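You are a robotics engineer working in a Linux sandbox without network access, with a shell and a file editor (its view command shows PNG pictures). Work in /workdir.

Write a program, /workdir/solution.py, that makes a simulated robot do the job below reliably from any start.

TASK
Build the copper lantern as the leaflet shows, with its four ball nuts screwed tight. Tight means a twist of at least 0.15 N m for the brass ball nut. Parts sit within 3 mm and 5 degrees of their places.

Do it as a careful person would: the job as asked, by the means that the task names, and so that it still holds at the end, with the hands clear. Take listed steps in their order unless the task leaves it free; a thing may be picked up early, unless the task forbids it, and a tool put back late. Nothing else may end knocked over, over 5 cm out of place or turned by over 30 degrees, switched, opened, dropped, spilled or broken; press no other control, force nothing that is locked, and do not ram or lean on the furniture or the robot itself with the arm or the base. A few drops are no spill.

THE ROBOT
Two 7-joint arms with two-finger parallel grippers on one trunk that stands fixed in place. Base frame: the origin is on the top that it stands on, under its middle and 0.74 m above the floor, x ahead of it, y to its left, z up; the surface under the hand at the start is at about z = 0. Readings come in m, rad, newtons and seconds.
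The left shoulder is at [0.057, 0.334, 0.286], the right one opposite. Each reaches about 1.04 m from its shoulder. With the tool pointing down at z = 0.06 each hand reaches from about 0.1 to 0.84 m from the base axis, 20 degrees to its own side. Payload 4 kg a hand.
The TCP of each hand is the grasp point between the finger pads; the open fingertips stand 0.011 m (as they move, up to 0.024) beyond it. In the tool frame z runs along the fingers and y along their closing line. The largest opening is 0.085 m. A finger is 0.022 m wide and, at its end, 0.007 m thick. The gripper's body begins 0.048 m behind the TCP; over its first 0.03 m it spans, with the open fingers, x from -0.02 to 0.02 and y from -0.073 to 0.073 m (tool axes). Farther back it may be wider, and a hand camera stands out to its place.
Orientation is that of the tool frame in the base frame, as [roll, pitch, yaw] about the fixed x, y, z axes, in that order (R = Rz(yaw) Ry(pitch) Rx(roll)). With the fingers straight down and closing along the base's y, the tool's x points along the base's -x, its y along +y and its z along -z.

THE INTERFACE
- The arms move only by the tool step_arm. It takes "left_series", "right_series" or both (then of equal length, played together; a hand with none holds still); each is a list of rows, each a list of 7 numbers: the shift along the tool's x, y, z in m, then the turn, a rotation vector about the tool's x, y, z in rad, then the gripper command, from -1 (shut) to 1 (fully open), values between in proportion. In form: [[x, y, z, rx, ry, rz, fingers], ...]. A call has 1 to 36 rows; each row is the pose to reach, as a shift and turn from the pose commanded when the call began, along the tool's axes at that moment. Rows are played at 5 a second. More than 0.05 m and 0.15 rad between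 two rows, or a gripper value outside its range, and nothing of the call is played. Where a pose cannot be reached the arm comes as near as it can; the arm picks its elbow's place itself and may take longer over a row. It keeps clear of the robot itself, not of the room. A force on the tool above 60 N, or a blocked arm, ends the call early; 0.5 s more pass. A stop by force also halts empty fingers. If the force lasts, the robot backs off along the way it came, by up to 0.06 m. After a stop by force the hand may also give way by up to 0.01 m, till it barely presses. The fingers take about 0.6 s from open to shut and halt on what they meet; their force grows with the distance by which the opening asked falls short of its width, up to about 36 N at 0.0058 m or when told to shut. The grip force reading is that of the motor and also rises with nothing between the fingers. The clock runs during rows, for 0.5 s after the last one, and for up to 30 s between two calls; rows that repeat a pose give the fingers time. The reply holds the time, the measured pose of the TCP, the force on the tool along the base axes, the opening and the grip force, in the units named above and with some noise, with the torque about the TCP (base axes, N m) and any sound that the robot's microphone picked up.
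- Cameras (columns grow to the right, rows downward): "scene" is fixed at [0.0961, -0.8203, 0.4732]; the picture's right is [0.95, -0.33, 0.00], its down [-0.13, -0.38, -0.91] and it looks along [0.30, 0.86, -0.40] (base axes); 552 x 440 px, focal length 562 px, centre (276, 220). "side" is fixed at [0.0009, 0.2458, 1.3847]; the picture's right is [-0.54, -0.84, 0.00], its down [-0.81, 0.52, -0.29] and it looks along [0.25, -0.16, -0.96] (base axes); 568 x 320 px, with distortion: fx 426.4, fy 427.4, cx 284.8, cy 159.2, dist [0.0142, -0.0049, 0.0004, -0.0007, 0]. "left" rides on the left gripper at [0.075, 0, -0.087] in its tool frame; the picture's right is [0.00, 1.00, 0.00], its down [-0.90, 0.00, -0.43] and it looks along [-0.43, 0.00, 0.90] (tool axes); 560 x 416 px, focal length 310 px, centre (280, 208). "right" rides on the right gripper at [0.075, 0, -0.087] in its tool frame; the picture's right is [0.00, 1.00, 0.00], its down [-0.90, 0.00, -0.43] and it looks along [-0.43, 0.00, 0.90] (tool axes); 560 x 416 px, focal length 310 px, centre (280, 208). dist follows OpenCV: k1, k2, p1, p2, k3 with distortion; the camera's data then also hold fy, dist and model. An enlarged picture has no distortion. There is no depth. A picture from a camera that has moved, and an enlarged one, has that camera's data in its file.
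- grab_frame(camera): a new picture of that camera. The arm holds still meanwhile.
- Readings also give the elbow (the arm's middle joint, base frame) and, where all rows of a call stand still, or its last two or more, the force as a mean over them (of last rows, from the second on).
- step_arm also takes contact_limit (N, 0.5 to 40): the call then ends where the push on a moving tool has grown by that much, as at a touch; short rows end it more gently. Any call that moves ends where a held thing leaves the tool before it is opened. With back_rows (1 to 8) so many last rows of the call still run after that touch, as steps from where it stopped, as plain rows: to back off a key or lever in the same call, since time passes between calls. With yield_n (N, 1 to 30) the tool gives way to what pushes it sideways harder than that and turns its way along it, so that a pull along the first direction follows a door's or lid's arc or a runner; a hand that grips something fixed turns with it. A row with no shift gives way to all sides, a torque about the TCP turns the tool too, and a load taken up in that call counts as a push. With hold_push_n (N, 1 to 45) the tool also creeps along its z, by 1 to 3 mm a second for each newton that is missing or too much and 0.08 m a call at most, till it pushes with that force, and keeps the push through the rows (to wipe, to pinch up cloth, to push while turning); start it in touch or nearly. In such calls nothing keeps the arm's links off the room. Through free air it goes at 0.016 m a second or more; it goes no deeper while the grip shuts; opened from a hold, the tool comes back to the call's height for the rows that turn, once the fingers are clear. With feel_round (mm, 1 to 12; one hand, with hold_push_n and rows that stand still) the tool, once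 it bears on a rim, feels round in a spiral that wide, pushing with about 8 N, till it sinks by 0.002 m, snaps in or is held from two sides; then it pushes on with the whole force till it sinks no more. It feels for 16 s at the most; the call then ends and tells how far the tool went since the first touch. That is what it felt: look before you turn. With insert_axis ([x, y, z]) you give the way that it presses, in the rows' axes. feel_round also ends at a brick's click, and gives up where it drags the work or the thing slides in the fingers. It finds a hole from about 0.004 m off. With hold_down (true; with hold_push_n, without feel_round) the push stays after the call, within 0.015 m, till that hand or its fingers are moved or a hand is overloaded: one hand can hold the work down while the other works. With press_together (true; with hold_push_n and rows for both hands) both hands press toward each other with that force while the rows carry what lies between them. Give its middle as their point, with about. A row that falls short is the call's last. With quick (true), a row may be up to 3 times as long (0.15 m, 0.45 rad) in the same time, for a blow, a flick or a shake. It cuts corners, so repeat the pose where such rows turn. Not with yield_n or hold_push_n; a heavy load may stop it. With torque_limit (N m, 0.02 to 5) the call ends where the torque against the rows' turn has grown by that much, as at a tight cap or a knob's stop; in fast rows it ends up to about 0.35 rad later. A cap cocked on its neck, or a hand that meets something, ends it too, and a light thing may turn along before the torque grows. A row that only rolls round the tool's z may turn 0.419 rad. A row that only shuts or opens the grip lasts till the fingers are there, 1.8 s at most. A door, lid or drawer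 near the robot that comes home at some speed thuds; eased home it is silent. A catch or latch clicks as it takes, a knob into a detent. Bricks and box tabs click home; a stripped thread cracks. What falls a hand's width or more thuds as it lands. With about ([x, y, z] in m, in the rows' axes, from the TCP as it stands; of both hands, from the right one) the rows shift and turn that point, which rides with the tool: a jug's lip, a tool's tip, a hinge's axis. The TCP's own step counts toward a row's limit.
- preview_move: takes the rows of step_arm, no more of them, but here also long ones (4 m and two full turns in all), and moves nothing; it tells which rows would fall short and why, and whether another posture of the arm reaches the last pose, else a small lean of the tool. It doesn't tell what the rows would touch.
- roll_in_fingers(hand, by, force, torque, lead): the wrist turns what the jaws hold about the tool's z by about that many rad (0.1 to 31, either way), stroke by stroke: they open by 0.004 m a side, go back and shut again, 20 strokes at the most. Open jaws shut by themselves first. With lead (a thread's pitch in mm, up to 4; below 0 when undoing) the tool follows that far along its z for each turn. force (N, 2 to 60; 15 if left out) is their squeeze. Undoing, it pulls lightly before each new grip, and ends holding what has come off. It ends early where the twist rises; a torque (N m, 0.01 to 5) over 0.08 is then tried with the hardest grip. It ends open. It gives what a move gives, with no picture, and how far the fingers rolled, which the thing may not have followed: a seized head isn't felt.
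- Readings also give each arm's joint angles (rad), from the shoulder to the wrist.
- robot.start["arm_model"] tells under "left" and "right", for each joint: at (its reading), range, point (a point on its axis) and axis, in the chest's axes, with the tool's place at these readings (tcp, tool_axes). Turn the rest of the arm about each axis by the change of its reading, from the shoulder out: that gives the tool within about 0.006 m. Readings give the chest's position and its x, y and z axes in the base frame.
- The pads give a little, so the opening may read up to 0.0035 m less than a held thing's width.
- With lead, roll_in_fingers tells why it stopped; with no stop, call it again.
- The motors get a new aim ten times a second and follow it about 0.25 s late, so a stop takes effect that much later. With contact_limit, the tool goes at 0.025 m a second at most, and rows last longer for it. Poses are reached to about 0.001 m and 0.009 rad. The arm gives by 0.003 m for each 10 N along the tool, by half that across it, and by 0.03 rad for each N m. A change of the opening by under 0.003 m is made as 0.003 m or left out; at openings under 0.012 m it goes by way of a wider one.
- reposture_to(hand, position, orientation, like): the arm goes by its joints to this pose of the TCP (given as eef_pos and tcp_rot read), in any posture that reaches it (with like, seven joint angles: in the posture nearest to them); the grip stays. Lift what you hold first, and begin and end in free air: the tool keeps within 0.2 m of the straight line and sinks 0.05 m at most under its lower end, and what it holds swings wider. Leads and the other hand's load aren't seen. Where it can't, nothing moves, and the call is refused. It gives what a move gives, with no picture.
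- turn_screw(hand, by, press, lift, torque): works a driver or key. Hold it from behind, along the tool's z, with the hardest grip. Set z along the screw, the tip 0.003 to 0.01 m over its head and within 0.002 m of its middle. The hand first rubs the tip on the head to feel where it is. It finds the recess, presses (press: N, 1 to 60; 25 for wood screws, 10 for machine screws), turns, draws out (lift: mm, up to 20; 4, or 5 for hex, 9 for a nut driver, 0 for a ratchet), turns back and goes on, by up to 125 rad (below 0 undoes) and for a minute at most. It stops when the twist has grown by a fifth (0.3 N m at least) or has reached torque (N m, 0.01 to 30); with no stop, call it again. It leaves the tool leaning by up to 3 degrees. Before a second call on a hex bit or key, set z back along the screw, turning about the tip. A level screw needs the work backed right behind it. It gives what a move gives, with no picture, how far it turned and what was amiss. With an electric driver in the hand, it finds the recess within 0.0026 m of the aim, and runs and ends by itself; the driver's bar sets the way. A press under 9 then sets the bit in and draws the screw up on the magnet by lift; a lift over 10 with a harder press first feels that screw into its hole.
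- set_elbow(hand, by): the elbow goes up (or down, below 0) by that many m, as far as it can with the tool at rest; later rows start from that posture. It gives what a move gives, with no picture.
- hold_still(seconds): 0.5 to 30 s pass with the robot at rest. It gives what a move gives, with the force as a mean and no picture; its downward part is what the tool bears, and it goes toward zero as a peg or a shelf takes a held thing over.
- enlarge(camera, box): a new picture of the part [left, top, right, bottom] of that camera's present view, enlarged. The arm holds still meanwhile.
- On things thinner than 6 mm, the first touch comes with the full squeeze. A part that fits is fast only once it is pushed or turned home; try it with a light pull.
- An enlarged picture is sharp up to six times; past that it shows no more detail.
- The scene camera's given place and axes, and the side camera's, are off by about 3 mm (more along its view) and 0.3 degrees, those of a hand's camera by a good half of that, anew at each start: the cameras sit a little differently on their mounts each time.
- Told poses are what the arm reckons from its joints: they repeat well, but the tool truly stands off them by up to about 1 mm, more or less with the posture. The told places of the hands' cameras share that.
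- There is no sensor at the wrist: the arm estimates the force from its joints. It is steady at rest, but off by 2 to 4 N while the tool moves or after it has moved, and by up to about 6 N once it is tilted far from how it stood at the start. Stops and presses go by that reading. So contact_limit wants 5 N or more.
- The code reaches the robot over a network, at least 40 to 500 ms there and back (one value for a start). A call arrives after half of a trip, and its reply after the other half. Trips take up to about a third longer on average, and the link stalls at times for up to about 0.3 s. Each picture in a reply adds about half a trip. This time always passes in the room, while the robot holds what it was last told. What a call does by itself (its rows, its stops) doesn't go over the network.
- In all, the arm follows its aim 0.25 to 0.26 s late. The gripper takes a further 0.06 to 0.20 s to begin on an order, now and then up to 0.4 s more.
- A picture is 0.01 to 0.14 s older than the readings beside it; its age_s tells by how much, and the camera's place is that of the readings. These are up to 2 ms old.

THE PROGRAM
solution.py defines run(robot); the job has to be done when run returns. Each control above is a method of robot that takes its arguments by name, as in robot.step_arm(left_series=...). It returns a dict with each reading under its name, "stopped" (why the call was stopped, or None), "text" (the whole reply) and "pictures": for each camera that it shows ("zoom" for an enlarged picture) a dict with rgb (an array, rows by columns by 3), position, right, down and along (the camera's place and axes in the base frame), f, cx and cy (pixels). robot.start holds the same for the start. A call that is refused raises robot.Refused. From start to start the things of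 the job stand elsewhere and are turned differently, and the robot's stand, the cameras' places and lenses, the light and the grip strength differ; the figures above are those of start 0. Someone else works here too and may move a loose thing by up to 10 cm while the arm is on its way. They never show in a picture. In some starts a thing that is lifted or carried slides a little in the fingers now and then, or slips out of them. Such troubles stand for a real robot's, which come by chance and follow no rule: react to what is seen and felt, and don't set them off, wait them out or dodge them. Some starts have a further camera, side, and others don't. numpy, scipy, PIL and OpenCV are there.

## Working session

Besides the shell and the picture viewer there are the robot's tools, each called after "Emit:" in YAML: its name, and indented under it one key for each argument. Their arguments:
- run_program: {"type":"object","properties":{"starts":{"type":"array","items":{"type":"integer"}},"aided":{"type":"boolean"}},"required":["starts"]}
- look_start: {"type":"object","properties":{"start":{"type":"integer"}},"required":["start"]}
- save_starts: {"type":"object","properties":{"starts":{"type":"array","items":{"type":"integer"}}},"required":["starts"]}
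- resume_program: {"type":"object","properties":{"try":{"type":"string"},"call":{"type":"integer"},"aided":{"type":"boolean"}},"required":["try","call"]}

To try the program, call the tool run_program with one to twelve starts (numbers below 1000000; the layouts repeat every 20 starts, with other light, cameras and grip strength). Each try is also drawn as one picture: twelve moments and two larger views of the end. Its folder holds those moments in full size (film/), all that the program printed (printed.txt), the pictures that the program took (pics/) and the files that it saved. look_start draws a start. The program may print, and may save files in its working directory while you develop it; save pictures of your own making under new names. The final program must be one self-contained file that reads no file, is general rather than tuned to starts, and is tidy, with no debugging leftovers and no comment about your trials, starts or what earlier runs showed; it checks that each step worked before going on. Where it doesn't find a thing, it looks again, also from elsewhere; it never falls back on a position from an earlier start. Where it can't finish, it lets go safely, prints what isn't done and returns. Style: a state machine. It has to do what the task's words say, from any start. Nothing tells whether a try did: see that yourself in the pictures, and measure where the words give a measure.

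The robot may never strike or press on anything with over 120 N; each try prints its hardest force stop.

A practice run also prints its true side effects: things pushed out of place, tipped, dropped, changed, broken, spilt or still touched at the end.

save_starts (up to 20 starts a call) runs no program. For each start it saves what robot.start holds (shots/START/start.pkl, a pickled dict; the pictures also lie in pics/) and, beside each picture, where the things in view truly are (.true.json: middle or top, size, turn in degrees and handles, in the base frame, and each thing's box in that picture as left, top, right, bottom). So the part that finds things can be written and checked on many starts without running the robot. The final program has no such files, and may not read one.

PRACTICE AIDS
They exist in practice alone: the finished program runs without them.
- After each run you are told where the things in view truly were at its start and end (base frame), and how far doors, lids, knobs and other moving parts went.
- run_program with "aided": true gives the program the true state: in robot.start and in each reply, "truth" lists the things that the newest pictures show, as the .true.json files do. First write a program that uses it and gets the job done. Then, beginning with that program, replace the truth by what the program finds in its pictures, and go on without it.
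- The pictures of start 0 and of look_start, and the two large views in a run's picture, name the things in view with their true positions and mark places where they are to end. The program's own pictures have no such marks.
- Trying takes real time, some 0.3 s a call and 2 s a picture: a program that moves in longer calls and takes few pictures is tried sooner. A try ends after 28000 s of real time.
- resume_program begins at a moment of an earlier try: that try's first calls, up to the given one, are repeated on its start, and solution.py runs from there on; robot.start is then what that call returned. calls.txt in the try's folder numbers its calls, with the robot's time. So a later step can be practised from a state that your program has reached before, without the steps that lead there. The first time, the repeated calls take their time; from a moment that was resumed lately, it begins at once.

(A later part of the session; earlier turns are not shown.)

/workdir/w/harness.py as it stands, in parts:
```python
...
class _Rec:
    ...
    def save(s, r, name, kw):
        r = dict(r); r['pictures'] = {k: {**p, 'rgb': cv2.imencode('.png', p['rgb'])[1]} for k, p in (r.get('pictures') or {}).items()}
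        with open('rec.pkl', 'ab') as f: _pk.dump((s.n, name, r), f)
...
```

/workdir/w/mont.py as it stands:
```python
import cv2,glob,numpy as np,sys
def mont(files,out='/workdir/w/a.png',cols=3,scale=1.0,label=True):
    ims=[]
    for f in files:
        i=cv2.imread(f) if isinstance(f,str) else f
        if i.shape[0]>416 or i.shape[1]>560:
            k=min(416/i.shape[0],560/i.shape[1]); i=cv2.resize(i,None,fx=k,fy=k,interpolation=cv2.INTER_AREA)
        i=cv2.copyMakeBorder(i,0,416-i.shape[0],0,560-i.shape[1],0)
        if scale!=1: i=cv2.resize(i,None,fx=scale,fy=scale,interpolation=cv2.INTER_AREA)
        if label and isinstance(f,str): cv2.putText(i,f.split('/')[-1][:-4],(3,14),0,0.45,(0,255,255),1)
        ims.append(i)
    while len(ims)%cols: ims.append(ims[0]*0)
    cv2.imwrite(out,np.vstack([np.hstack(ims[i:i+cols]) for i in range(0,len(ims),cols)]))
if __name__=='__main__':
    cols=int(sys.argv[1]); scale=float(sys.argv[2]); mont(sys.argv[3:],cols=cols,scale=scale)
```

Emit:
run_program:
  starts: [120,121,122,123,124,125,126,127,128,129,130,131]

```text
start 120: the program ran to its end; ended at 1733 s after 491 calls; force stops 0; side effects: none; picture: runs/026_start120/film.png
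truly, at the start (base frame, m): lantern base middle [0.329, 0.056, 0.073], turned 99.0 degrees; copper candle holder middle [0.145, -0.097, 0.018], turned -161.0 degrees; white tea light middle [0.454, -0.17, 0.01], turned -106.0 degrees; copper post middle [0.315, 0.357, 0.06], turned -74.0 degrees; amber pane middle [0.323, -0.072, 0.061], turned 5.0 degrees; copper post middle [0.329, 0.307, 0.06], turned -74.0 degrees; amber pane middle [0.327, -0.12, 0.061], turned 5.0 degrees; copper post middle [0.344, 0.257, 0.06], turned -74.0 degrees; amber pane middle [0.331, -0.167, 0.061], turned 5.0 degrees; copper post middle [0.359, 0.207, 0.06], turned -74.0 degrees; amber pane middle [0.335, -0.215, 0.061], turned 5.0 degrees; walnut top frame middle [0.483, 0.249, 0.017], turned -92.0 degrees; copper pyramid roof middle [0.362, -0.366, 0.037], turned -163.0 degrees; brass ball nut middle [0.173, 0.088, 0.012], turned 20.0 degrees; brass ball nut middle [0.369, 0.425, 0.012], turned -49.0 degrees; brass ball nut middle [0.152, 0.288, 0.012], turned -127.0 degrees
truly, at the end (base frame, m): lantern base middle [0.33, 0.056, 0.073], turned 98.0 degrees; copper candle holder middle [0.33, 0.056, 0.038], turned -167.0 degrees; white tea light middle [0.33, 0.056, 0.057], turned -112.0 degrees; copper post middle [0.271, 0.1, 0.076], turned -66.0 degrees; amber pane middle [0.337, 0.004, 0.069], turned 8.0 degrees; copper post middle [0.373, 0.115, 0.076], turned -66.0 degrees; amber pane middle [0.381, 0.064, 0.069], turned -82.0 degrees; copper post middle [0.388, 0.012, 0.076], turned -67.0 degrees; amber pane middle [0.279, 0.048, 0.069], turned -82.0 degrees; copper post middle [0.287, -0.003, 0.076], turned -67.0 degrees; amber pane middle [0.322, 0.107, 0.069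], turned 9.0 degrees; walnut top frame middle [0.331, 0.056, 0.131], turned -82.0 degrees; copper pyramid roof middle [0.331, 0.056, 0.165], turned -172.0 degrees; brass ball nut middle [0.374, 0.115, 0.148], turned -15.0 degrees; brass ball nut middle [0.286, -0.003, 0.148], turned -125.0 degrees; brass ball nut middle [0.389, 0.012, 0.148], turned 15.0 degrees
INSERT: the pane stopped 10 mm too high
The lantern is built.

start 121: the program ran to its end; ended at 1756 s after 504 calls; force stops 0; side effects: none; picture: runs/026_start121/film.png
truly, at the start (base frame, m): lantern base middle [0.155, -0.127, 0.073], turned 122.0 degrees; copper candle holder middle [0.456, -0.067, 0.018], turned -139.0 degrees; white tea light middle [0.386, -0.597, 0.01], turned -180.0 degrees; copper post middle [0.35, 0.145, 0.06], turned -87.0 degrees; amber pane middle [0.271, -0.29, 0.061], turned 17.0 degrees; copper post middle [0.353, 0.093, 0.06], turned -87.0 degrees; amber pane middle [0.284, -0.336, 0.061], turned 17.0 degrees; copper post middle [0.356, 0.041, 0.06], turned -87.0 degrees; amber pane middle [0.298, -0.382, 0.061], turned 17.0 degrees; copper post middle [0.359, -0.011, 0.06], turned -87.0 degrees; amber pane middle [0.312, -0.428, 0.061], turned 17.0 degrees; walnut top frame middle [0.483, 0.074, 0.017], turned -104.0 degrees; copper pyramid roof middle [0.462, -0.422, 0.037], turned 152.0 degrees; brass ball nut middle [0.319, -0.189, 0.012], turned -15.0 degrees; brass ball nut middle [0.14, 0.189, 0.012], turned -176.0 degrees; brass ball nut middle [0.201, 0.216, 0.012], turned 40.0 degrees
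truly, at the end (base frame, m): lantern base middle [0.156, -0.128, 0.073], turned 122.0 degrees; copper candle holder middle [0.156, -0.127, 0.038], turned -137.0 degrees; white tea light middle [0.156, -0.127, 0.057], turned -178.0 degrees; copper post middle [0.227, -0.144, 0.076], turned -89.0 degrees; amber pane middle [0.112, -0.155, 0.069], turned -58.0 degrees; copper post middle [0.139, -0.199, 0.076], turned -73.0 degrees; amber pane middle [0.183, -0.172, 0.069], turned 32.0 degrees; copper post middle [0.085, -0.111, 0.076], turned -88.0 degrees; amber pane middle [0.128, -0.083, 0.069], turned -148.0 degrees; copper post middle [0.172, -0.056, 0.076], turned -88.0 degrees; amber pane middle [0.2, -0.1, 0.069], turned -59.0 degrees; walnut top frame middle [0.155, -0.129, 0.131], turned -148.0 degrees; copper pyramid roof middle [0.156, -0.128, 0.165], turned 122.0 degrees; brass ball nut middle [0.173, -0.056, 0.148], turned -44.0 degrees; brass ball nut middle [0.139, -0.199, 0.148], turned 158.0 degrees; brass ball nut middle [0.227, -0.145, 0.148], turned 9.0 degrees
The lantern is built.

start 122: the program ran to its end; ended at 1927 s after 514 calls; force stops 0; side effects: none; picture: runs/026_start122/film.png
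truly, at the start (base frame, m): lantern base middle [0.379, 0.06, 0.073], turned -91.0 degrees; copper candle holder middle [0.485, -0.175, 0.018], turned 124.0 degrees; white tea light middle [0.291, -0.357, 0.01], turned 109.0 degrees; copper post middle [0.373, 0.392, 0.06], turned -92.0 degrees; amber pane middle [0.212, 0.001, 0.061], turned 4.0 degrees; copper post middle [0.372, 0.34, 0.06], turned -92.0 degrees; amber pane middle [0.216, -0.047, 0.061], turned 4.0 degrees; copper post middle [0.37, 0.288, 0.06], turned -92.0 degrees; amber pane middle [0.219, -0.095, 0.061], turned 4.0 degrees; copper post middle [0.369, 0.236, 0.06], turned -92.0 degrees; amber pane middle [0.223, -0.142, 0.061], turned 4.0 degrees; walnut top frame middle [0.476, 0.268, 0.017], turned -89.0 degrees; copper pyramid roof middle [0.486, -0.374, 0.037], turned -120.0 degrees; brass ball nut middle [0.297, 0.304, 0.022], turned 110.0 degrees; brass ball nut middle [0.493, 0.416, 0.012], turned 169.0 degrees; brass ball nut middle [0.17, 0.331, 0.012], turned 25.0 degrees
truly, at the end (base frame, m): lantern base middle [0.379, 0.06, 0.073], turned -91.0 degrees; copper candle holder middle [0.38, 0.06, 0.038], turned 123.0 degrees; white tea light middle [0.381, 0.06, 0.057], turned 108.0 degrees; copper post middle [0.329, 0.114, 0.076], turned -90.0 degrees; amber pane middle [0.327, 0.061, 0.069], turned 89.0 degrees; copper post middle [0.432, 0.112, 0.076], turned -91.0 degrees; amber pane middle [0.431, 0.059, 0.069], turned 89.0 degrees; copper post middle [0.327, 0.009, 0.076], turned -90.0 degrees; amber pane middle [0.38, 0.112, 0.069], turned -1.0 degrees; copper post middle [0.43, 0.007, 0.076], turned -82.0 degrees; amber pane middle [0.379, 0.008, 0.069], turned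 -1.0 degrees; walnut top frame middle [0.38, 0.06, 0.131], turned -91.0 degrees; copper pyramid roof middle [0.38, 0.06, 0.165], turned -91.0 degrees; brass ball nut middle [0.328, 0.113, 0.148], turned 75.0 degrees; brass ball nut middle [0.432, 0.111, 0.148], turned 106.0 degrees; brass ball nut middle [0.43, 0.007, 0.148], turned 35.0 degrees
The lantern is built.

start 123: the program ran to its end; ended at 1884 s after 544 calls; force stops 0; side effects: none; picture: runs/026_start123/film.png
truly, at the start (base frame, m): lantern base middle [0.262, -0.222, 0.073], turned -91.0 degrees; copper candle holder middle [0.423, -0.663, 0.018], turned -8.0 degrees; white tea light middle [0.539, -0.62, 0.01], turned -50.0 degrees; copper post middle [0.294, 0.055, 0.06], turned -97.0 degrees; amber pane middle [0.248, -0.354, 0.061], turned 7.0 degrees; copper post middle [0.287, 0.003, 0.06], turned -97.0 degrees; amber pane middle [0.253, -0.401, 0.061], turned 7.0 degrees; copper post middle [0.281, -0.049, 0.06], turned -97.0 degrees; amber pane middle [0.259, -0.449, 0.061], turned 7.0 degrees; copper post middle [0.274, -0.1, 0.06], turned -97.0 degrees; amber pane middle [0.264, -0.496, 0.061], turned 7.0 degrees; walnut top frame middle [0.41, -0.003, 0.017], turned -96.0 degrees; copper pyramid roof middle [0.428, -0.519, 0.037], turned 157.0 degrees; brass ball nut middle [0.097, -0.254, 0.012], turned 146.0 degrees; brass ball nut middle [0.202, -0.093, 0.022], turned -89.0 degrees; brass ball nut middle [0.155, -0.248, 0.012], turned -90.0 degrees
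truly, at the end (base frame, m): lantern base middle [0.262, -0.222, 0.073], turned -91.0 degrees; copper candle holder middle [0.262, -0.222, 0.038], turned -54.0 degrees; white tea light middle [0.263, -0.223, 0.057], turned -50.0 degrees; copper post middle [0.212, -0.169, 0.076], turned -90.0 degrees; amber pane middle [0.211, -0.222, 0.069], turned 89.0 degrees; copper post middle [0.315, -0.17, 0.076], turned -90.0 degrees; amber pane middle [0.262, -0.274, 0.069], turned -1.0 degrees; copper post middle [0.209, -0.274, 0.076], turned -91.0 degrees; amber pane middle [0.314, -0.223, 0.069], turned 89.0 degrees; copper post middle [0.314, -0.274, 0.076], turned -91.0 degrees; amber pane middle [0.264, -0.17, 0.069], turned -1.0 degrees; walnut top frame middle [0.263, -0.222, 0.131], turned -91.0 degrees; copper pyramid roof middle [0.263, -0.222, 0.165], turned 179.0 degrees; brass ball nut middle [0.315, -0.171, 0.148], turned -125.0 degrees; brass ball nut middle [0.314, -0.275, 0.148], turned 118.0 degrees; brass ball nut middle [0.211, -0.169, 0.148], turned 162.0 degrees
APPROACH: left arm: the arm fell short
The lantern is built.

start 124: the program ran to its end; ended at 1790 s after 513 calls; force stops 0; side effects: none; picture: runs/026_start124/film.png
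truly, at the start (base frame, m): lantern base middle [0.345, 0.063, 0.073], turned -95.0 degrees; copper candle holder middle [0.142, -0.056, 0.018], turned -83.0 degrees; white tea light middle [0.473, 0.078, 0.01], turned -158.0 degrees; copper post middle [0.312, 0.397, 0.06], turned -100.0 degrees; amber pane middle [0.379, -0.082, 0.061], turned 0.0 degrees; copper post middle [0.303, 0.345, 0.06], turned -100.0 degrees; amber pane middle [0.379, -0.13, 0.061], turned 0.0 degrees; copper post middle [0.294, 0.294, 0.06], turned -100.0 degrees; amber pane middle [0.379, -0.178, 0.061], turned 0.0 degrees; copper post middle [0.285, 0.243, 0.06], turned -100.0 degrees; amber pane middle [0.379, -0.226, 0.061], turned 0.0 degrees; walnut top frame middle [0.459, 0.243, 0.017], turned -104.0 degrees; copper pyramid roof middle [0.437, -0.351, 0.037], turned -4.0 degrees; brass ball nut middle [0.195, 0.085, 0.012], turned -13.0 degrees; brass ball nut middle [0.436, 0.379, 0.012], turned -58.0 degrees; brass ball nut middle [0.248, -0.113, 0.012], turned 167.0 degrees
truly, at the end (base frame, m): lantern base middle [0.345, 0.063, 0.073], turned -95.0 degrees; copper candle holder middle [0.345, 0.063, 0.038], turned -89.0 degrees; white tea light middle [0.345, 0.062, 0.057], turned -155.0 degrees; copper post middle [0.297, 0.118, 0.076], turned -95.0 degrees; amber pane middle [0.341, 0.011, 0.069], turned -5.0 degrees; copper post middle [0.289, 0.015, 0.076], turned -94.0 degrees; amber pane middle [0.293, 0.067, 0.069], turned 85.0 degrees; copper post middle [0.4, 0.111, 0.076], turned -95.0 degrees; amber pane middle [0.397, 0.059, 0.069], turned 85.0 degrees; copper post middle [0.392, 0.007, 0.076], turned -94.0 degrees; amber pane middle [0.349, 0.115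, 0.069], turned -5.0 degrees; walnut top frame middle [0.345, 0.063, 0.131], turned -95.0 degrees; copper pyramid roof middle [0.346, 0.063, 0.165], turned -4.0 degrees; brass ball nut middle [0.297, 0.119, 0.148], turned -45.0 degrees; brass ball nut middle [0.401, 0.111, 0.148], turned -119.0 degrees; brass ball nut middle [0.289, 0.015, 0.148], turned 132.0 degrees
GRASP: the tea light is not where it was
CHECK: the pane sits 2 mm off its place
The lantern is built.

start 125: the program ran to its end; ended at 1791 s after 486 calls; force stops 0; side effects: none; picture: runs/026_start125/film.png
truly, at the start (base frame, m): lantern base middle [0.201, -0.075, 0.073], turned -107.0 degrees; copper candle holder middle [0.369, -0.08, 0.018], turned 73.0 degrees; white tea light middle [0.505, -0.457, 0.01], turned -78.0 degrees; copper post middle [0.367, 0.253, 0.06], turned -102.0 degrees; amber pane middle [0.35, -0.22, 0.061], turned -5.0 degrees; copper post middle [0.357, 0.202, 0.06], turned -102.0 degrees; amber pane middle [0.346, -0.268, 0.061], turned -5.0 degrees; copper post middle [0.346, 0.152, 0.06], turned -102.0 degrees; amber pane middle [0.342, -0.315, 0.061], turned -5.0 degrees; copper post middle [0.335, 0.101, 0.06], turned -102.0 degrees; amber pane middle [0.337, -0.363, 0.061], turned -5.0 degrees; walnut top frame middle [0.483, 0.12, 0.017], turned -92.0 degrees; copper pyramid roof middle [0.481, -0.247, 0.037], turned 170.0 degrees; brass ball nut middle [0.126, 0.192, 0.012], turned 50.0 degrees; brass ball nut middle [0.46, -0.069, 0.012], turned -117.0 degrees; brass ball nut middle [0.522, -0.014, 0.012], turned -84.0 degrees
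truly, at the end (base frame, m): lantern base middle [0.201, -0.075, 0.073], turned -107.0 degrees; copper candle holder middle [0.201, -0.075, 0.038], turned 71.0 degrees; white tea light middle [0.2, -0.074, 0.057], turned -84.0 degrees; copper post middle [0.266, -0.04, 0.076], turned -107.0 degrees; amber pane middle [0.151, -0.06, 0.069], turned 73.0 degrees; copper post middle [0.136, -0.11, 0.076], turned -107.0 degrees; amber pane middle [0.25, -0.09, 0.069], turned 73.0 degrees; copper post middle [0.166, -0.01, 0.076], turned -107.0 degrees; amber pane middle [0.185, -0.125, 0.069], turned -17.0 degrees; copper post middle [0.235, -0.14, 0.076], turned -107.0 degrees; amber pane middle [0.216, -0.026, 0.069], turned -17.0 degrees; walnut top frame middle [0.2, -0.075, 0.131], turned -107.0 degrees; copper pyramid roof middle [0.2, -0.076, 0.165], turned 164.0 degrees; brass ball nut middle [0.136, -0.11, 0.148], turned 28.0 degrees; brass ball nut middle [0.166, -0.01, 0.148], turned -147.0 degrees; brass ball nut middle [0.235, -0.14, 0.148], turned 123.0 degrees
GRASP: the tea light is not where it was
The lantern is built.

start 126: the program ran to its end; ended at 1959 s after 582 calls; force stops 0; side effects: none; picture: runs/026_start126/film.png
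truly, at the start (base frame, m): lantern base middle [0.28, -0.084, 0.073], turned -89.0 degrees; copper candle holder middle [0.154, -0.244, 0.018], turned -122.0 degrees; white tea light middle [0.293, -0.529, 0.01], turned -88.0 degrees; copper post middle [0.21, 0.208, 0.06], turned -83.0 degrees; amber pane middle [0.289, -0.208, 0.061], turned 1.0 degrees; copper post middle [0.216, 0.156, 0.06], turned -83.0 degrees; amber pane middle [0.29, -0.256, 0.061], turned 1.0 degrees; copper post middle [0.223, 0.105, 0.06], turned -83.0 degrees; amber pane middle [0.29, -0.304, 0.061], turned 1.0 degrees; copper post middle [0.229, 0.053, 0.06], turned -83.0 degrees; amber pane middle [0.291, -0.351, 0.061], turned 1.0 degrees; walnut top frame middle [0.402, 0.126, 0.017], turned -92.0 degrees; copper pyramid roof middle [0.43, -0.208, 0.037], turned -116.0 degrees; brass ball nut middle [0.422, -0.055, 0.012], turned 145.0 degrees; brass ball nut middle [0.288, 0.276, 0.012], turned -98.0 degrees; brass ball nut middle [0.124, -0.125, 0.012], turned 114.0 degrees
truly, at the end (base frame, m): lantern base middle [0.28, -0.084, 0.073], turned -88.0 degrees; copper candle holder middle [0.28, -0.084, 0.038], turned -151.0 degrees; white tea light middle [0.28, -0.083, 0.057], turned -82.0 degrees; copper post middle [0.33, -0.031, 0.076], turned -108.0 degrees; amber pane middle [0.281, -0.136, 0.069], turned 2.0 degrees; copper post middle [0.333, -0.134, 0.076], turned -89.0 degrees; amber pane middle [0.278, -0.032, 0.069], turned 2.0 degrees; copper post middle [0.226, -0.033, 0.076], turned -88.0 degrees; amber pane middle [0.332, -0.082, 0.069], turned -89.0 degrees; copper post middle [0.229, -0.137, 0.076], turned -88.0 degrees; amber pane middle [0.228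, -0.085, 0.069], turned 92.0 degrees; walnut top frame middle [0.28, -0.084, 0.131], turned -88.0 degrees; copper pyramid roof middle [0.28, -0.084, 0.165], turned -88.0 degrees; brass ball nut middle [0.33, -0.031, 0.148], turned 118.0 degrees; brass ball nut middle [0.229, -0.137, 0.148], turned 166.0 degrees; brass ball nut middle [0.333, -0.135, 0.148], turned 101.0 degrees
CARRY: right arm: stopped in row 9 (right hand): the held thing left the tool; the commanded pose is now the measured one
LIFT: right arm: stopped in row 9 (right hand): the held thing left the tool; the commanded pose is now the measured one
CARRY: right arm: stopped in row 6 (right hand): the held thing left the tool; the commanded pose is now the measured one
The lantern is built.

start 127: the program ran to its end; ended at 2193 s after 652 calls; force stops 0; side effects: none; picture: runs/026_start127/film.png
truly, at the start (base frame, m): lantern base middle [0.234, 0.025, 0.073], turned 153.0 degrees; copper candle holder middle [0.456, -0.021, 0.018], turned -113.0 degrees; white tea light middle [0.218, -0.126, 0.01], turned -138.0 degrees; copper post middle [0.316, 0.316, 0.06], turned -93.0 degrees; amber pane middle [0.351, -0.129, 0.061], turned -11.0 degrees; copper post middle [0.313, 0.264, 0.06], turned -93.0 degrees; amber pane middle [0.342, -0.176, 0.061], turned -11.0 degrees; copper post middle [0.31, 0.212, 0.06], turned -93.0 degrees; amber pane middle [0.333, -0.223, 0.061], turned -11.0 degrees; copper post middle [0.307, 0.16, 0.06], turned -93.0 degrees; amber pane middle [0.324, -0.27, 0.061], turned -11.0 degrees; walnut top frame middle [0.435, 0.178, 0.017], turned -79.0 degrees; copper pyramid roof middle [0.525, -0.342, 0.037], turned 64.0 degrees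; brass ball nut middle [0.427, 0.304, 0.012], turned -79.0 degrees; brass ball nut middle [0.076, 0.069, 0.012], turned -118.0 degrees; brass ball nut middle [0.241, 0.169, 0.022], turned 63.0 degrees
truly, at the end (base frame, m): lantern base middle [0.235, 0.025, 0.073], turned 153.0 degrees; copper candle holder middle [0.234, 0.025, 0.038], turned -112.0 degrees; white tea light middle [0.235, 0.025, 0.057], turned -135.0 degrees; copper post middle [0.257, -0.045, 0.076], turned -88.0 degrees; amber pane middle [0.258, 0.072, 0.069], turned -27.0 degrees; copper post middle [0.212, 0.095, 0.076], turned -87.0 degrees; amber pane middle [0.281, 0.001, 0.069], turned 63.0 degrees; copper post middle [0.164, 0.003, 0.076], turned -87.0 degrees; amber pane middle [0.188, 0.049, 0.069], turned 63.0 degrees; copper post middle [0.305, 0.048, 0.076], turned -87.0 degrees; amber pane middle [0.211, -0.021, 0.069], turned -27.0 degrees; walnut top frame middle [0.235, 0.025, 0.131], turned -118.0 degrees; copper pyramid roof middle [0.235, 0.026, 0.165], turned 63.0 degrees; brass ball nut middle [0.212, 0.095, 0.148], turned -167.0 degrees; brass ball nut middle [0.305, 0.048, 0.148], turned -142.0 degrees; brass ball nut middle [0.165, 0.003, 0.148], turned 6.0 degrees
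CHECK: the pane sits 2 mm off its place
LIFT: right arm: stopped in row 7 (right hand): the held thing left the tool; the commanded pose is now the measured one
CHOOSE: no ball nut was found
CHOOSE: no ball nut was found
The lantern is built.

start 128: the program ran to its end; ended at 1779 s after 490 calls; force stops 0; side effects: none; picture: runs/026_start128/film.png
truly, at the start (base frame, m): lantern base middle [0.3, -0.071, 0.073], turned -68.0 degrees; copper candle holder middle [0.47, -0.137, 0.018], turned 72.0 degrees; white tea light middle [0.359, -0.462, 0.01], turned 170.0 degrees; copper post middle [0.291, 0.304, 0.06], turned -88.0 degrees; amber pane middle [0.329, -0.222, 0.061], turned 2.0 degrees; copper post middle [0.293, 0.252, 0.06], turned -88.0 degrees; amber pane middle [0.331, -0.269, 0.061], turned 2.0 degrees; copper post middle [0.294, 0.2, 0.06], turned -88.0 degrees; amber pane middle [0.333, -0.317, 0.061], turned 2.0 degrees; copper post middle [0.296, 0.148, 0.06], turned -88.0 degrees; amber pane middle [0.335, -0.365, 0.061], turned 2.0 degrees; walnut top frame middle [0.471, 0.215, 0.017], turned -73.0 degrees; copper pyramid roof middle [0.492, -0.298, 0.037], turned 119.0 degrees; brass ball nut middle [0.257, 0.372, 0.012], turned -160.0 degrees; brass ball nut middle [0.291, 0.076, 0.012], turned 155.0 degrees; brass ball nut middle [0.223, 0.267, 0.022], turned 62.0 degrees
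truly, at the end (base frame, m): lantern base middle [0.3, -0.072, 0.073], turned -68.0 degrees; copper candle holder middle [0.301, -0.072, 0.038], turned 79.0 degrees; white tea light middle [0.301, -0.072, 0.057], turned 162.0 degrees; copper post middle [0.367, -0.101, 0.076], turned -82.0 degrees; amber pane middle [0.252, -0.091, 0.069], turned -68.0 degrees; copper post middle [0.271, -0.139, 0.076], turned -84.0 degrees; amber pane middle [0.349, -0.053, 0.069], turned -68.0 degrees; copper post middle [0.329, -0.004, 0.076], turned -82.0 degrees; amber pane middle [0.319, -0.12, 0.069], turned 22.0 degrees; copper post middle [0.233, -0.043, 0.076], turned -83.0 degrees; amber pane middle [0.281, -0.023, 0.069], turned 22.0 degrees; walnut top frame middle [0.301, -0.071, 0.131], turned -68.0 degrees; copper pyramid roof middle [0.301, -0.071, 0.165], turned 112.0 degrees; brass ball nut middle [0.233, -0.043, 0.148], turned 57.0 degrees; brass ball nut middle [0.368, -0.101, 0.148], turned 86.0 degrees; brass ball nut middle [0.329, -0.004, 0.148], turned 38.0 degrees
The lantern is built.

start 129: the program ran to its end; ended at 1663 s after 467 calls; force stops 0; side effects: none; picture: runs/026_start129/film.png
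truly, at the start (base frame, m): lantern base middle [0.354, -0.042, 0.073], turned -89.0 degrees; copper candle holder middle [0.497, 0.015, 0.018], turned 28.0 degrees; white tea light middle [0.473, -0.329, 0.01], turned -145.0 degrees; copper post middle [0.352, 0.273, 0.06], turned -90.0 degrees; amber pane middle [0.339, -0.173, 0.061], turned 9.0 degrees; copper post middle [0.352, 0.221, 0.06], turned -90.0 degrees; amber pane middle [0.347, -0.22, 0.061], turned 9.0 degrees; copper post middle [0.352, 0.169, 0.06], turned -90.0 degrees; amber pane middle [0.355, -0.267, 0.061], turned 9.0 degrees; copper post middle [0.352, 0.117, 0.06], turned -90.0 degrees; amber pane middle [0.362, -0.314, 0.061], turned 9.0 degrees; walnut top frame middle [0.467, 0.193, 0.017], turned -84.0 degrees; copper pyramid roof middle [0.567, -0.344, 0.037], turned -111.0 degrees; brass ball nut middle [0.21, 0.079, 0.012], turned 65.0 degrees; brass ball nut middle [0.106, 0.172, 0.012], turned 20.0 degrees; brass ball nut middle [0.211, -0.026, 0.012], turned 30.0 degrees
truly, at the end (base frame, m): lantern base middle [0.353, -0.041, 0.073], turned -90.0 degrees; copper candle holder middle [0.354, -0.042, 0.038], turned 14.0 degrees; white tea light middle [0.355, -0.042, 0.057], turned -145.0 degrees; copper post middle [0.302, -0.093, 0.076], turned -90.0 degrees; amber pane middle [0.354, 0.01, 0.069], turned 0.0 degrees; copper post middle [0.302, 0.01, 0.076], turned -80.0 degrees; amber pane middle [0.405, -0.041, 0.069], turned 90.0 degrees; copper post middle [0.406, 0.011, 0.076], turned -89.0 degrees; amber pane middle [0.302, -0.042, 0.069], turned 90.0 degrees; copper post middle [0.406, -0.094, 0.076], turned -89.0 degrees; amber pane middle [0.354, -0.093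, 0.069], turned 0.0 degrees; walnut top frame middle [0.354, -0.041, 0.131], turned -90.0 degrees; copper pyramid roof middle [0.354, -0.041, 0.165], turned -90.0 degrees; brass ball nut middle [0.405, -0.093, 0.148], turned 31.0 degrees; brass ball nut middle [0.301, -0.093, 0.148], turned -4.0 degrees; brass ball nut middle [0.301, 0.011, 0.148], turned 5.0 degrees
INSERT: the pane stopped 7 mm too high
The lantern is built.

start 130: the program ran to its end; ended at 1668 s after 482 calls; force stops 0; side effects: none; picture: runs/026_start130/film.png
truly, at the start (base frame, m): lantern base middle [0.275, -0.012, 0.073], turned 167.0 degrees; copper candle holder middle [0.511, -0.265, 0.018], turned 1.0 degrees; white tea light middle [0.405, -0.107, 0.01], turned -109.0 degrees; copper post middle [0.307, 0.27, 0.06], turned -91.0 degrees; amber pane middle [0.194, -0.179, 0.061], turned 29.0 degrees; copper post middle [0.306, 0.218, 0.06], turned -91.0 degrees; amber pane middle [0.218, -0.22, 0.061], turned 29.0 degrees; copper post middle [0.306, 0.166, 0.06], turned -91.0 degrees; amber pane middle [0.241, -0.262, 0.061], turned 29.0 degrees; copper post middle [0.305, 0.114, 0.06], turned -91.0 degrees; amber pane middle [0.265, -0.304, 0.061], turned 29.0 degrees; walnut top frame middle [0.421, 0.225, 0.017], turned -87.0 degrees; copper pyramid roof middle [0.43, 0.009, 0.037], turned -150.0 degrees; brass ball nut middle [0.397, 0.347, 0.012], turned -91.0 degrees; brass ball nut middle [0.087, 0.227, 0.012], turned 56.0 degrees; brass ball nut middle [0.116, 0.146, 0.012], turned -62.0 degrees
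truly, at the end (base frame, m): lantern base middle [0.275, -0.011, 0.073], turned 166.0 degrees; copper candle holder middle [0.275, -0.012, 0.038], turned 2.0 degrees; white tea light middle [0.275, -0.011, 0.057], turned -107.0 degrees; copper post middle [0.338, 0.027, 0.076], turned -89.0 degrees; amber pane middle [0.263, -0.062, 0.069], turned -14.0 degrees; copper post middle [0.237, 0.051, 0.076], turned -88.0 degrees; amber pane middle [0.288, 0.039, 0.069], turned -14.0 degrees; copper post middle [0.313, -0.074, 0.076], turned -89.0 degrees; amber pane middle [0.326, -0.023, 0.069], turned 77.0 degrees; copper post middle [0.213, -0.05, 0.076], turned -88.0 degrees; amber pane middle [0.225, 0.0, 0.069], turned 76.0 degrees; walnut top frame middle [0.276, -0.012, 0.131], turned -104.0 degrees; copper pyramid roof middle [0.276, -0.012, 0.165], turned 166.0 degrees; brass ball nut middle [0.313, -0.074, 0.148], turned -179.0 degrees; brass ball nut middle [0.338, 0.027, 0.148], turned 72.0 degrees; brass ball nut middle [0.212, -0.05, 0.148], turned -96.0 degrees
INSERT: the roof stopped 10 mm too high
The lantern is built.

start 131: the program ran to its end; ended at 1806 s after 494 calls; force stops 0; side effects: none; picture: runs/026_start131/film.png
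truly, at the start (base frame, m): lantern base middle [0.197, 0.046, 0.073], turned 128.0 degrees; copper candle holder middle [0.274, -0.139, 0.018], turned -112.0 degrees; white tea light middle [0.318, -0.247, 0.01], turned 103.0 degrees; copper post middle [0.351, 0.398, 0.06], turned -94.0 degrees; amber pane middle [0.469, -0.01, 0.061], turned -3.0 degrees; copper post middle [0.347, 0.346, 0.06], turned -94.0 degrees; amber pane middle [0.467, -0.058, 0.061], turned -3.0 degrees; copper post middle [0.343, 0.294, 0.06], turned -94.0 degrees; amber pane middle [0.464, -0.106, 0.061], turned -3.0 degrees; copper post middle [0.339, 0.242, 0.06], turned -94.0 degrees; amber pane middle [0.462, -0.153, 0.061], turned -3.0 degrees; walnut top frame middle [0.471, 0.267, 0.017], turned -93.0 degrees; copper pyramid roof middle [0.448, -0.347, 0.037], turned -102.0 degrees; brass ball nut middle [0.589, 0.338, 0.012], turned 17.0 degrees; brass ball nut middle [0.19, 0.461, 0.012], turned -153.0 degrees; brass ball nut middle [0.38, 0.125, 0.012], turned -5.0 degrees
truly, at the end (base frame, m): lantern base middle [0.197, 0.047, 0.073], turned 127.0 degrees; copper candle holder middle [0.197, 0.047, 0.038], turned -120.0 degrees; white tea light middle [0.198, 0.047, 0.057], turned 96.0 degrees; copper post middle [0.27, 0.037, 0.076], turned -98.0 degrees; amber pane middle [0.166, 0.089, 0.069], turned 37.0 degrees; copper post middle [0.124, 0.058, 0.076], turned -112.0 degrees; amber pane middle [0.228, 0.005, 0.069], turned 37.0 degrees; copper post middle [0.187, -0.025, 0.076], turned -98.0 degrees; amber pane middle [0.156, 0.015, 0.069], turned -53.0 degrees; copper post middle [0.207, 0.121, 0.076], turned -98.0 degrees; amber pane middle [0.239, 0.079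, 0.069], turned -53.0 degrees; walnut top frame middle [0.197, 0.048, 0.131], turned -53.0 degrees; copper pyramid roof middle [0.197, 0.047, 0.165], turned -143.0 degrees; brass ball nut middle [0.27, 0.037, 0.148], turned -141.0 degrees; brass ball nut middle [0.207, 0.12, 0.148], turned 90.0 degrees; brass ball nut middle [0.187, -0.026, 0.148], turned -43.0 degrees
The lantern is built.
```

```bash
cd /workdir; ls runs/026_start120 runs/026_start120/film; grep -n "roll_in" runs/026_start120/calls.txt | head -20; cat runs/026_start120/printed.txt
```

```text
runs/026_start120:
calls.txt
film
film.png
pics
printed.txt
solution.py

runs/026_start120/film:
00_0s.png
01_35s.png
02_92s.png
03_164s.png
04_236s.png
05_335s.png
06_536s.png
07_738s.png
08_970s.png
09_1164s.png
10_1478s.png
11_1733s.png
346:346 801.3 s roll_in_fingers
347:347 873.1 s roll_in_fingers
348:348 921.3 s roll_in_fingers
374:374 1034.0 s roll_in_fingers
375:375 1105.7 s roll_in_fingers
376:376 1144.8 s roll_in_fingers
402:402 1260.1 s roll_in_fingers
403:403 1331.6 s roll_in_fingers
404:404 1380.6 s roll_in_fingers
458:458 1550.5 s roll_in_fingers
459:459 1622.5 s roll_in_fingers
460:460 1671.1 s roll_in_fingers
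INSERT: the pane stopped 10 mm too high
The lantern is built.
```

View /workdir/runs/026_start126/film.png

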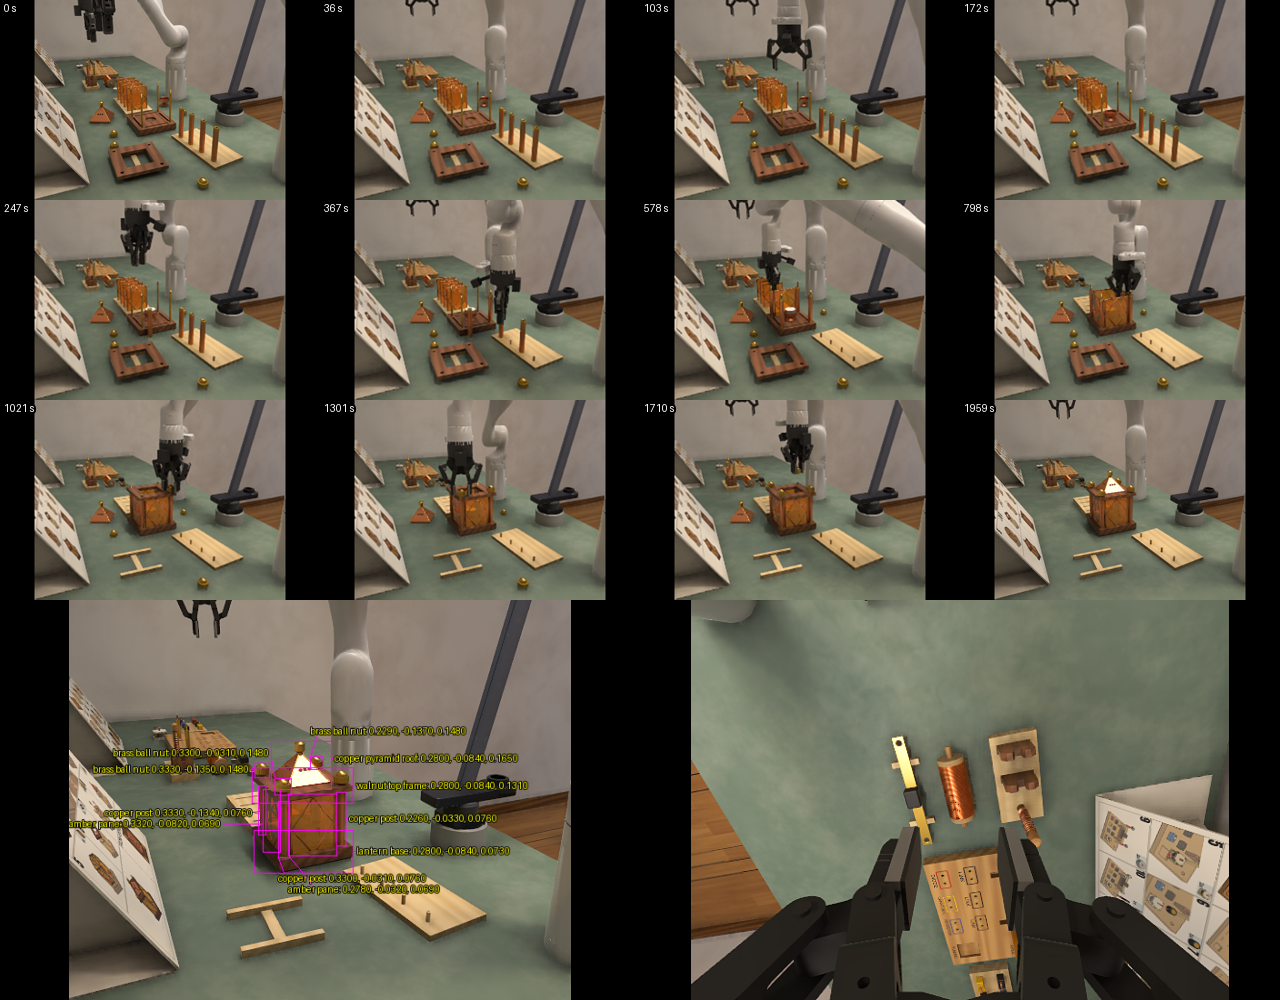

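```bash
cd /workdir; cat > w/ends.py <<'E'
import sys,glob
from PIL import Image, ImageDraw
runs=sorted(glob.glob(f'runs/{sys.argv[1]}_start*'))
for name,off in (('a',1),('b',2)):
    W,H=420,312
    im=Image.new('RGB',(W*4,H*3))
    for k,r in enumerate(runs):
        p=sorted(glob.glob(r+'/pics/*zoom*.png'))[-off]
        t=Image.open(p).convert('RGB').resize((W,H),Image.LANCZOS)
        ImageDraw.Draw(t).text((4,4),r.split('_')[-1],fill=(255,255,0))
        im.paste(t,(k%4*W,k//4*H))
    im.save(f'w/{name}.png')
E
python3 w/ends.py 026; for r in runs/026_*; do echo $r $(grep -c roll_in $r/calls.txt) $(grep roll_in $r/calls.txt | awk '{print $1}' | tr '\n' ' '); done
```

```text
runs/026_start120 12 346 347 348 374 375 376 402 403 404 458 459 460
runs/026_start121 12 366 367 368 395 396 397 423 424 425 469 470 471
runs/026_start122 12 357 358 359 386 387 388 432 433 434 484 485 486
runs/026_start123 12 351 352 353 380 381 382 459 460 461 510 511 512
runs/026_start124 12 393 394 395 421 422 423 450 451 452 477 478 479
runs/026_start125 12 371 372 373 398 399 400 426 427 428 455 456 457
runs/026_start126 12 418 419 420 445 446 447 477 478 479 550 551 552
runs/026_start127 12 368 369 370 397 398 399 479 480 481 619 620 621
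runs/026_start128 12 349 350 351 379 380 381 406 407 408 457 458 459
runs/026_start129 12 353 354 355 382 383 384 408 409 410 434 435 436
runs/026_start130 12 338 339 340 366 367 368 394 395 396 441 442 443
runs/026_start131 12 353 354 355 380 381 382 411 412 413 460 461 462
```

View /workdir/w/b.png

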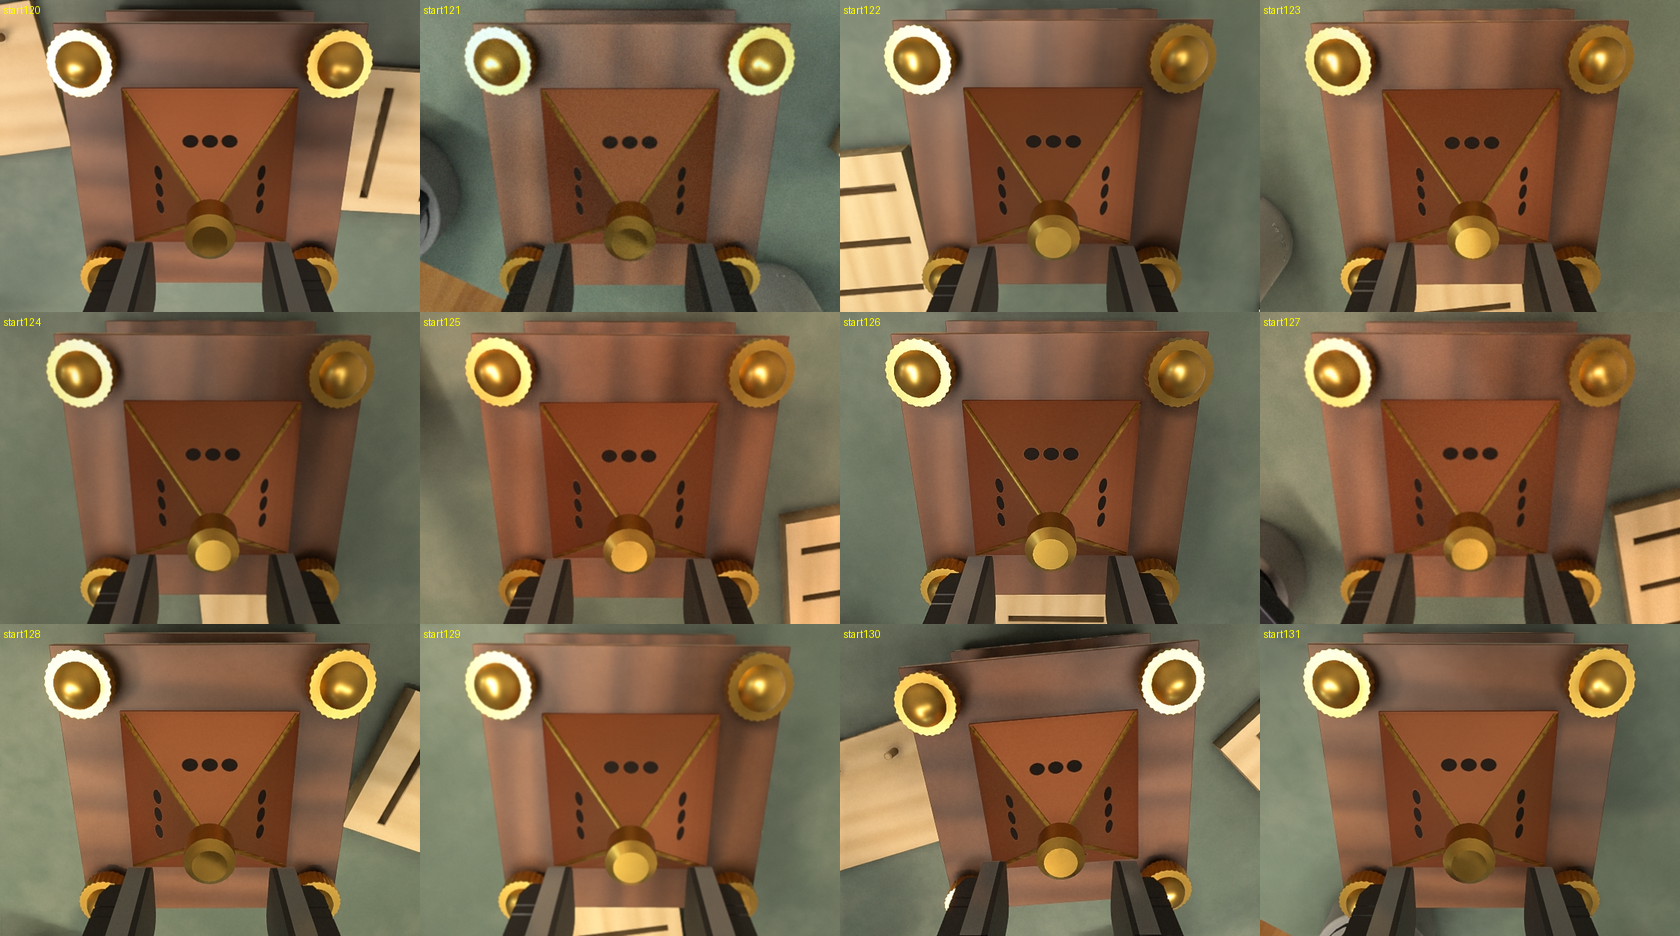

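```bash
cd /workdir; cat w/pic.py; sed -n 55,100p runs/026_start124/calls.txt | tr '\n' ';'; echo; sed -n 55,100p runs/026_start125/calls.txt | tr '\n' ';'; echo; ls runs/026_start124/pics | head -40 | tr '\n' ' '; ls runs | tr '\n' ' '
```

```text
import cv2,numpy as np,pickle,sys
from mont import mont
def pics(run):
    out={}; f=open('/workdir/runs/'+run+'/rec.pkl','rb')
    try:
        while True:
            k,name,r=pickle.load(f)
            for c,p in r['pictures'].items(): out[k]=p['rgb']
    except EOFError: return out
def get(P,spec):
    a=[int(x) for x in spec.split(',')]; im=cv2.imdecode(P[a[0]],1)[...,::-1].copy()
    if len(a)>1: x,y,w=a[1:]; im=cv2.resize(im[y:y+int(w*416/560),x:x+w],(560,416),interpolation=cv2.INTER_CUBIC)
    cv2.putText(im,spec,(3,14),0,.5,(0,255,255),1); return im
if __name__=='__main__':
    P=pics(sys.argv[1]); ims=[get(P,s) for s in sys.argv[3:]]; mont(ims,cols=min(len(ims),3 if float(sys.argv[2])>.75 else 4),scale=float(sys.argv[2]))
55 146.9 s step_arm;56 150.6 s step_arm;57 150.7 s enlarge;58 153.8 s step_arm;59 154.0 s enlarge;60 154.2 s enlarge;61 156.1 s step_arm;62 163.3 s step_arm;63 163.5 s enlarge;64 165.2 s step_arm;65 169.6 s step_arm;66 169.7 s enlarge;67 171.5 s step_arm;68 173.1 s step_arm;69 176.5 s step_arm;70 176.7 s enlarge;71 177.0 s enlarge;72 182.4 s step_arm;73 182.6 s preview_move;74 188.0 s step_arm;75 188.2 s enlarge;76 189.1 s step_arm;77 197.0 s step_arm;78 198.4 s step_arm;79 198.5 s enlarge;80 202.3 s step_arm;81 207.7 s step_arm;82 209.4 s step_arm;83 211.6 s step_arm;84 211.7 s enlarge;85 214.8 s step_arm;86 214.9 s enlarge;87 218.4 s step_arm;88 218.5 s enlarge;89 221.6 s step_arm;90 221.8 s enlarge;91 226.8 s step_arm;92 229.1 s step_arm;93 229.2 s enlarge;94 232.3 s step_arm;95 232.4 s enlarge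;96 235.5 s step_arm;97 235.6 s enlarge;98 238.8 s step_arm;99 238.9 s enlarge;100 242.1 s step_arm;
55 148.4 s enlarge;56 148.8 s enlarge;57 150.8 s step_arm;58 158.3 s step_arm;59 158.6 s enlarge;60 160.5 s step_arm;61 165.2 s step_arm;62 165.4 s enlarge;63 167.3 s step_arm;64 169.1 s step_arm;65 172.7 s step_arm;66 172.9 s enlarge;67 173.4 s enlarge;68 179.9 s step_arm;69 181.7 s step_arm;70 182.0 s preview_move;71 185.5 s step_arm;72 185.8 s enlarge;73 186.9 s step_arm;74 194.9 s step_arm;75 196.5 s step_arm;76 196.7 s enlarge;77 200.6 s step_arm;78 204.2 s step_arm;79 206.6 s step_arm;80 206.9 s enlarge;81 210.2 s step_arm;82 210.5 s enlarge;83 213.8 s step_arm;84 214.0 s enlarge;85 217.3 s step_arm;86 217.5 s enlarge;87 222.8 s step_arm;88 225.2 s step_arm;89 225.4 s enlarge;90 228.8 s step_arm;91 229.0 s enlarge;92 232.3 s step_arm;93 232.5 s enlarge;94 235.8 s step_arm;95 236.1 s enlarge;96 239.4 s step_arm;97 239.6 s enlarge;98 252.6 s preview_move;99 258.2 s step_arm;100 259.9 s step_arm;
000_left.json 000_left.png 000_right.json 000_right.png 000_scene.json 000_scene.png 000_side.json 000_side.png 010_zoom.json 010_zoom.png 013_zoom.json 013_zoom.png 015_zoom.json 015_zoom.png 019_zoom.json 019_zoom.png 024_zoom.json 024_zoom.png 027_zoom.json 027_zoom.png 029_zoom.json 029_zoom.png 032_zoom.json 032_zoom.png 035_zoom.json 035_zoom.png 038_zoom.json 038_zoom.png 040_zoom.json 040_zoom.png 043_zoom.json 043_zoom.png 045_zoom.json 045_zoom.png 051_zoom.json 051_zoom.png 054_zoom.json 054_zoom.png 056_zoom.json 056_zoom.png 002_start1 003_start0 004_start0 005_start0 006_start1 006_start11 006_start14 006_start3 007_start0 008_start0 009_start0 010_start0 011_start0 012_start0 012_start1 012_start2 012_start3 012_start4 012_start5 012_start6 012_start7 013_start10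 013_start11 013_start12 013_start13 013_start14 013_start15 013_start16 013_start17 013_start18 013_start19 013_start8 013_start9 014_start0 015_start0 016_start8 016_start9 017_start10 017_start11 017_start12 017_start13 017_start14 017_start15 017_start16 017_start17 017_start18 017_start19 017_start22 017_start23 018_start20 018_start21 018_start24 018_start25 018_start26 018_start27 018_start28 018_start29 018_start30 018_start31 018_start32 018_start33 019_start34 019_start35 019_start36 019_start37 019_start38 019_start39 019_start40 019_start41 019_start42 019_start43 019_start44 019_start45 020_start34 020_start43 020_start46 020_start47 020_start48 020_start49 020_start50 020_start51 020_start52 020_start53 020_start54 020_start55 021_start60 021_start61 021_start62 021_start63 021_start64 021_start65 021_start66 021_start67 021_start68 021_start69 021_start70 021_start71 022_start72 022_start73 022_start74 022_start75 022_start76 022_start77 022_start78 022_start79 022_start80 022_start81 022_start82 022_start83 023_start84 023_start85 023_start86 023_start87 023_start88 023_start89 023_start90 023_start91 023_start92 023_start93 023_start94 023_start95 024_start100 024_start101 024_start102 024_start103 024_start104 024_start105 024_start106 024_start107 024_start96 024_start97 024_start98 024_start99 025_start108 025_start109 025_start110 025_start111 025_start112 025_start113 025_start114 025_start115 025_start116 025_start117 025_start118 025_start119 026_start120 026_start121 026_start122 026_start123 026_start124 026_start125 026_start126 026_start127 026_start128 026_start129 026_start130 026_start131 
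```

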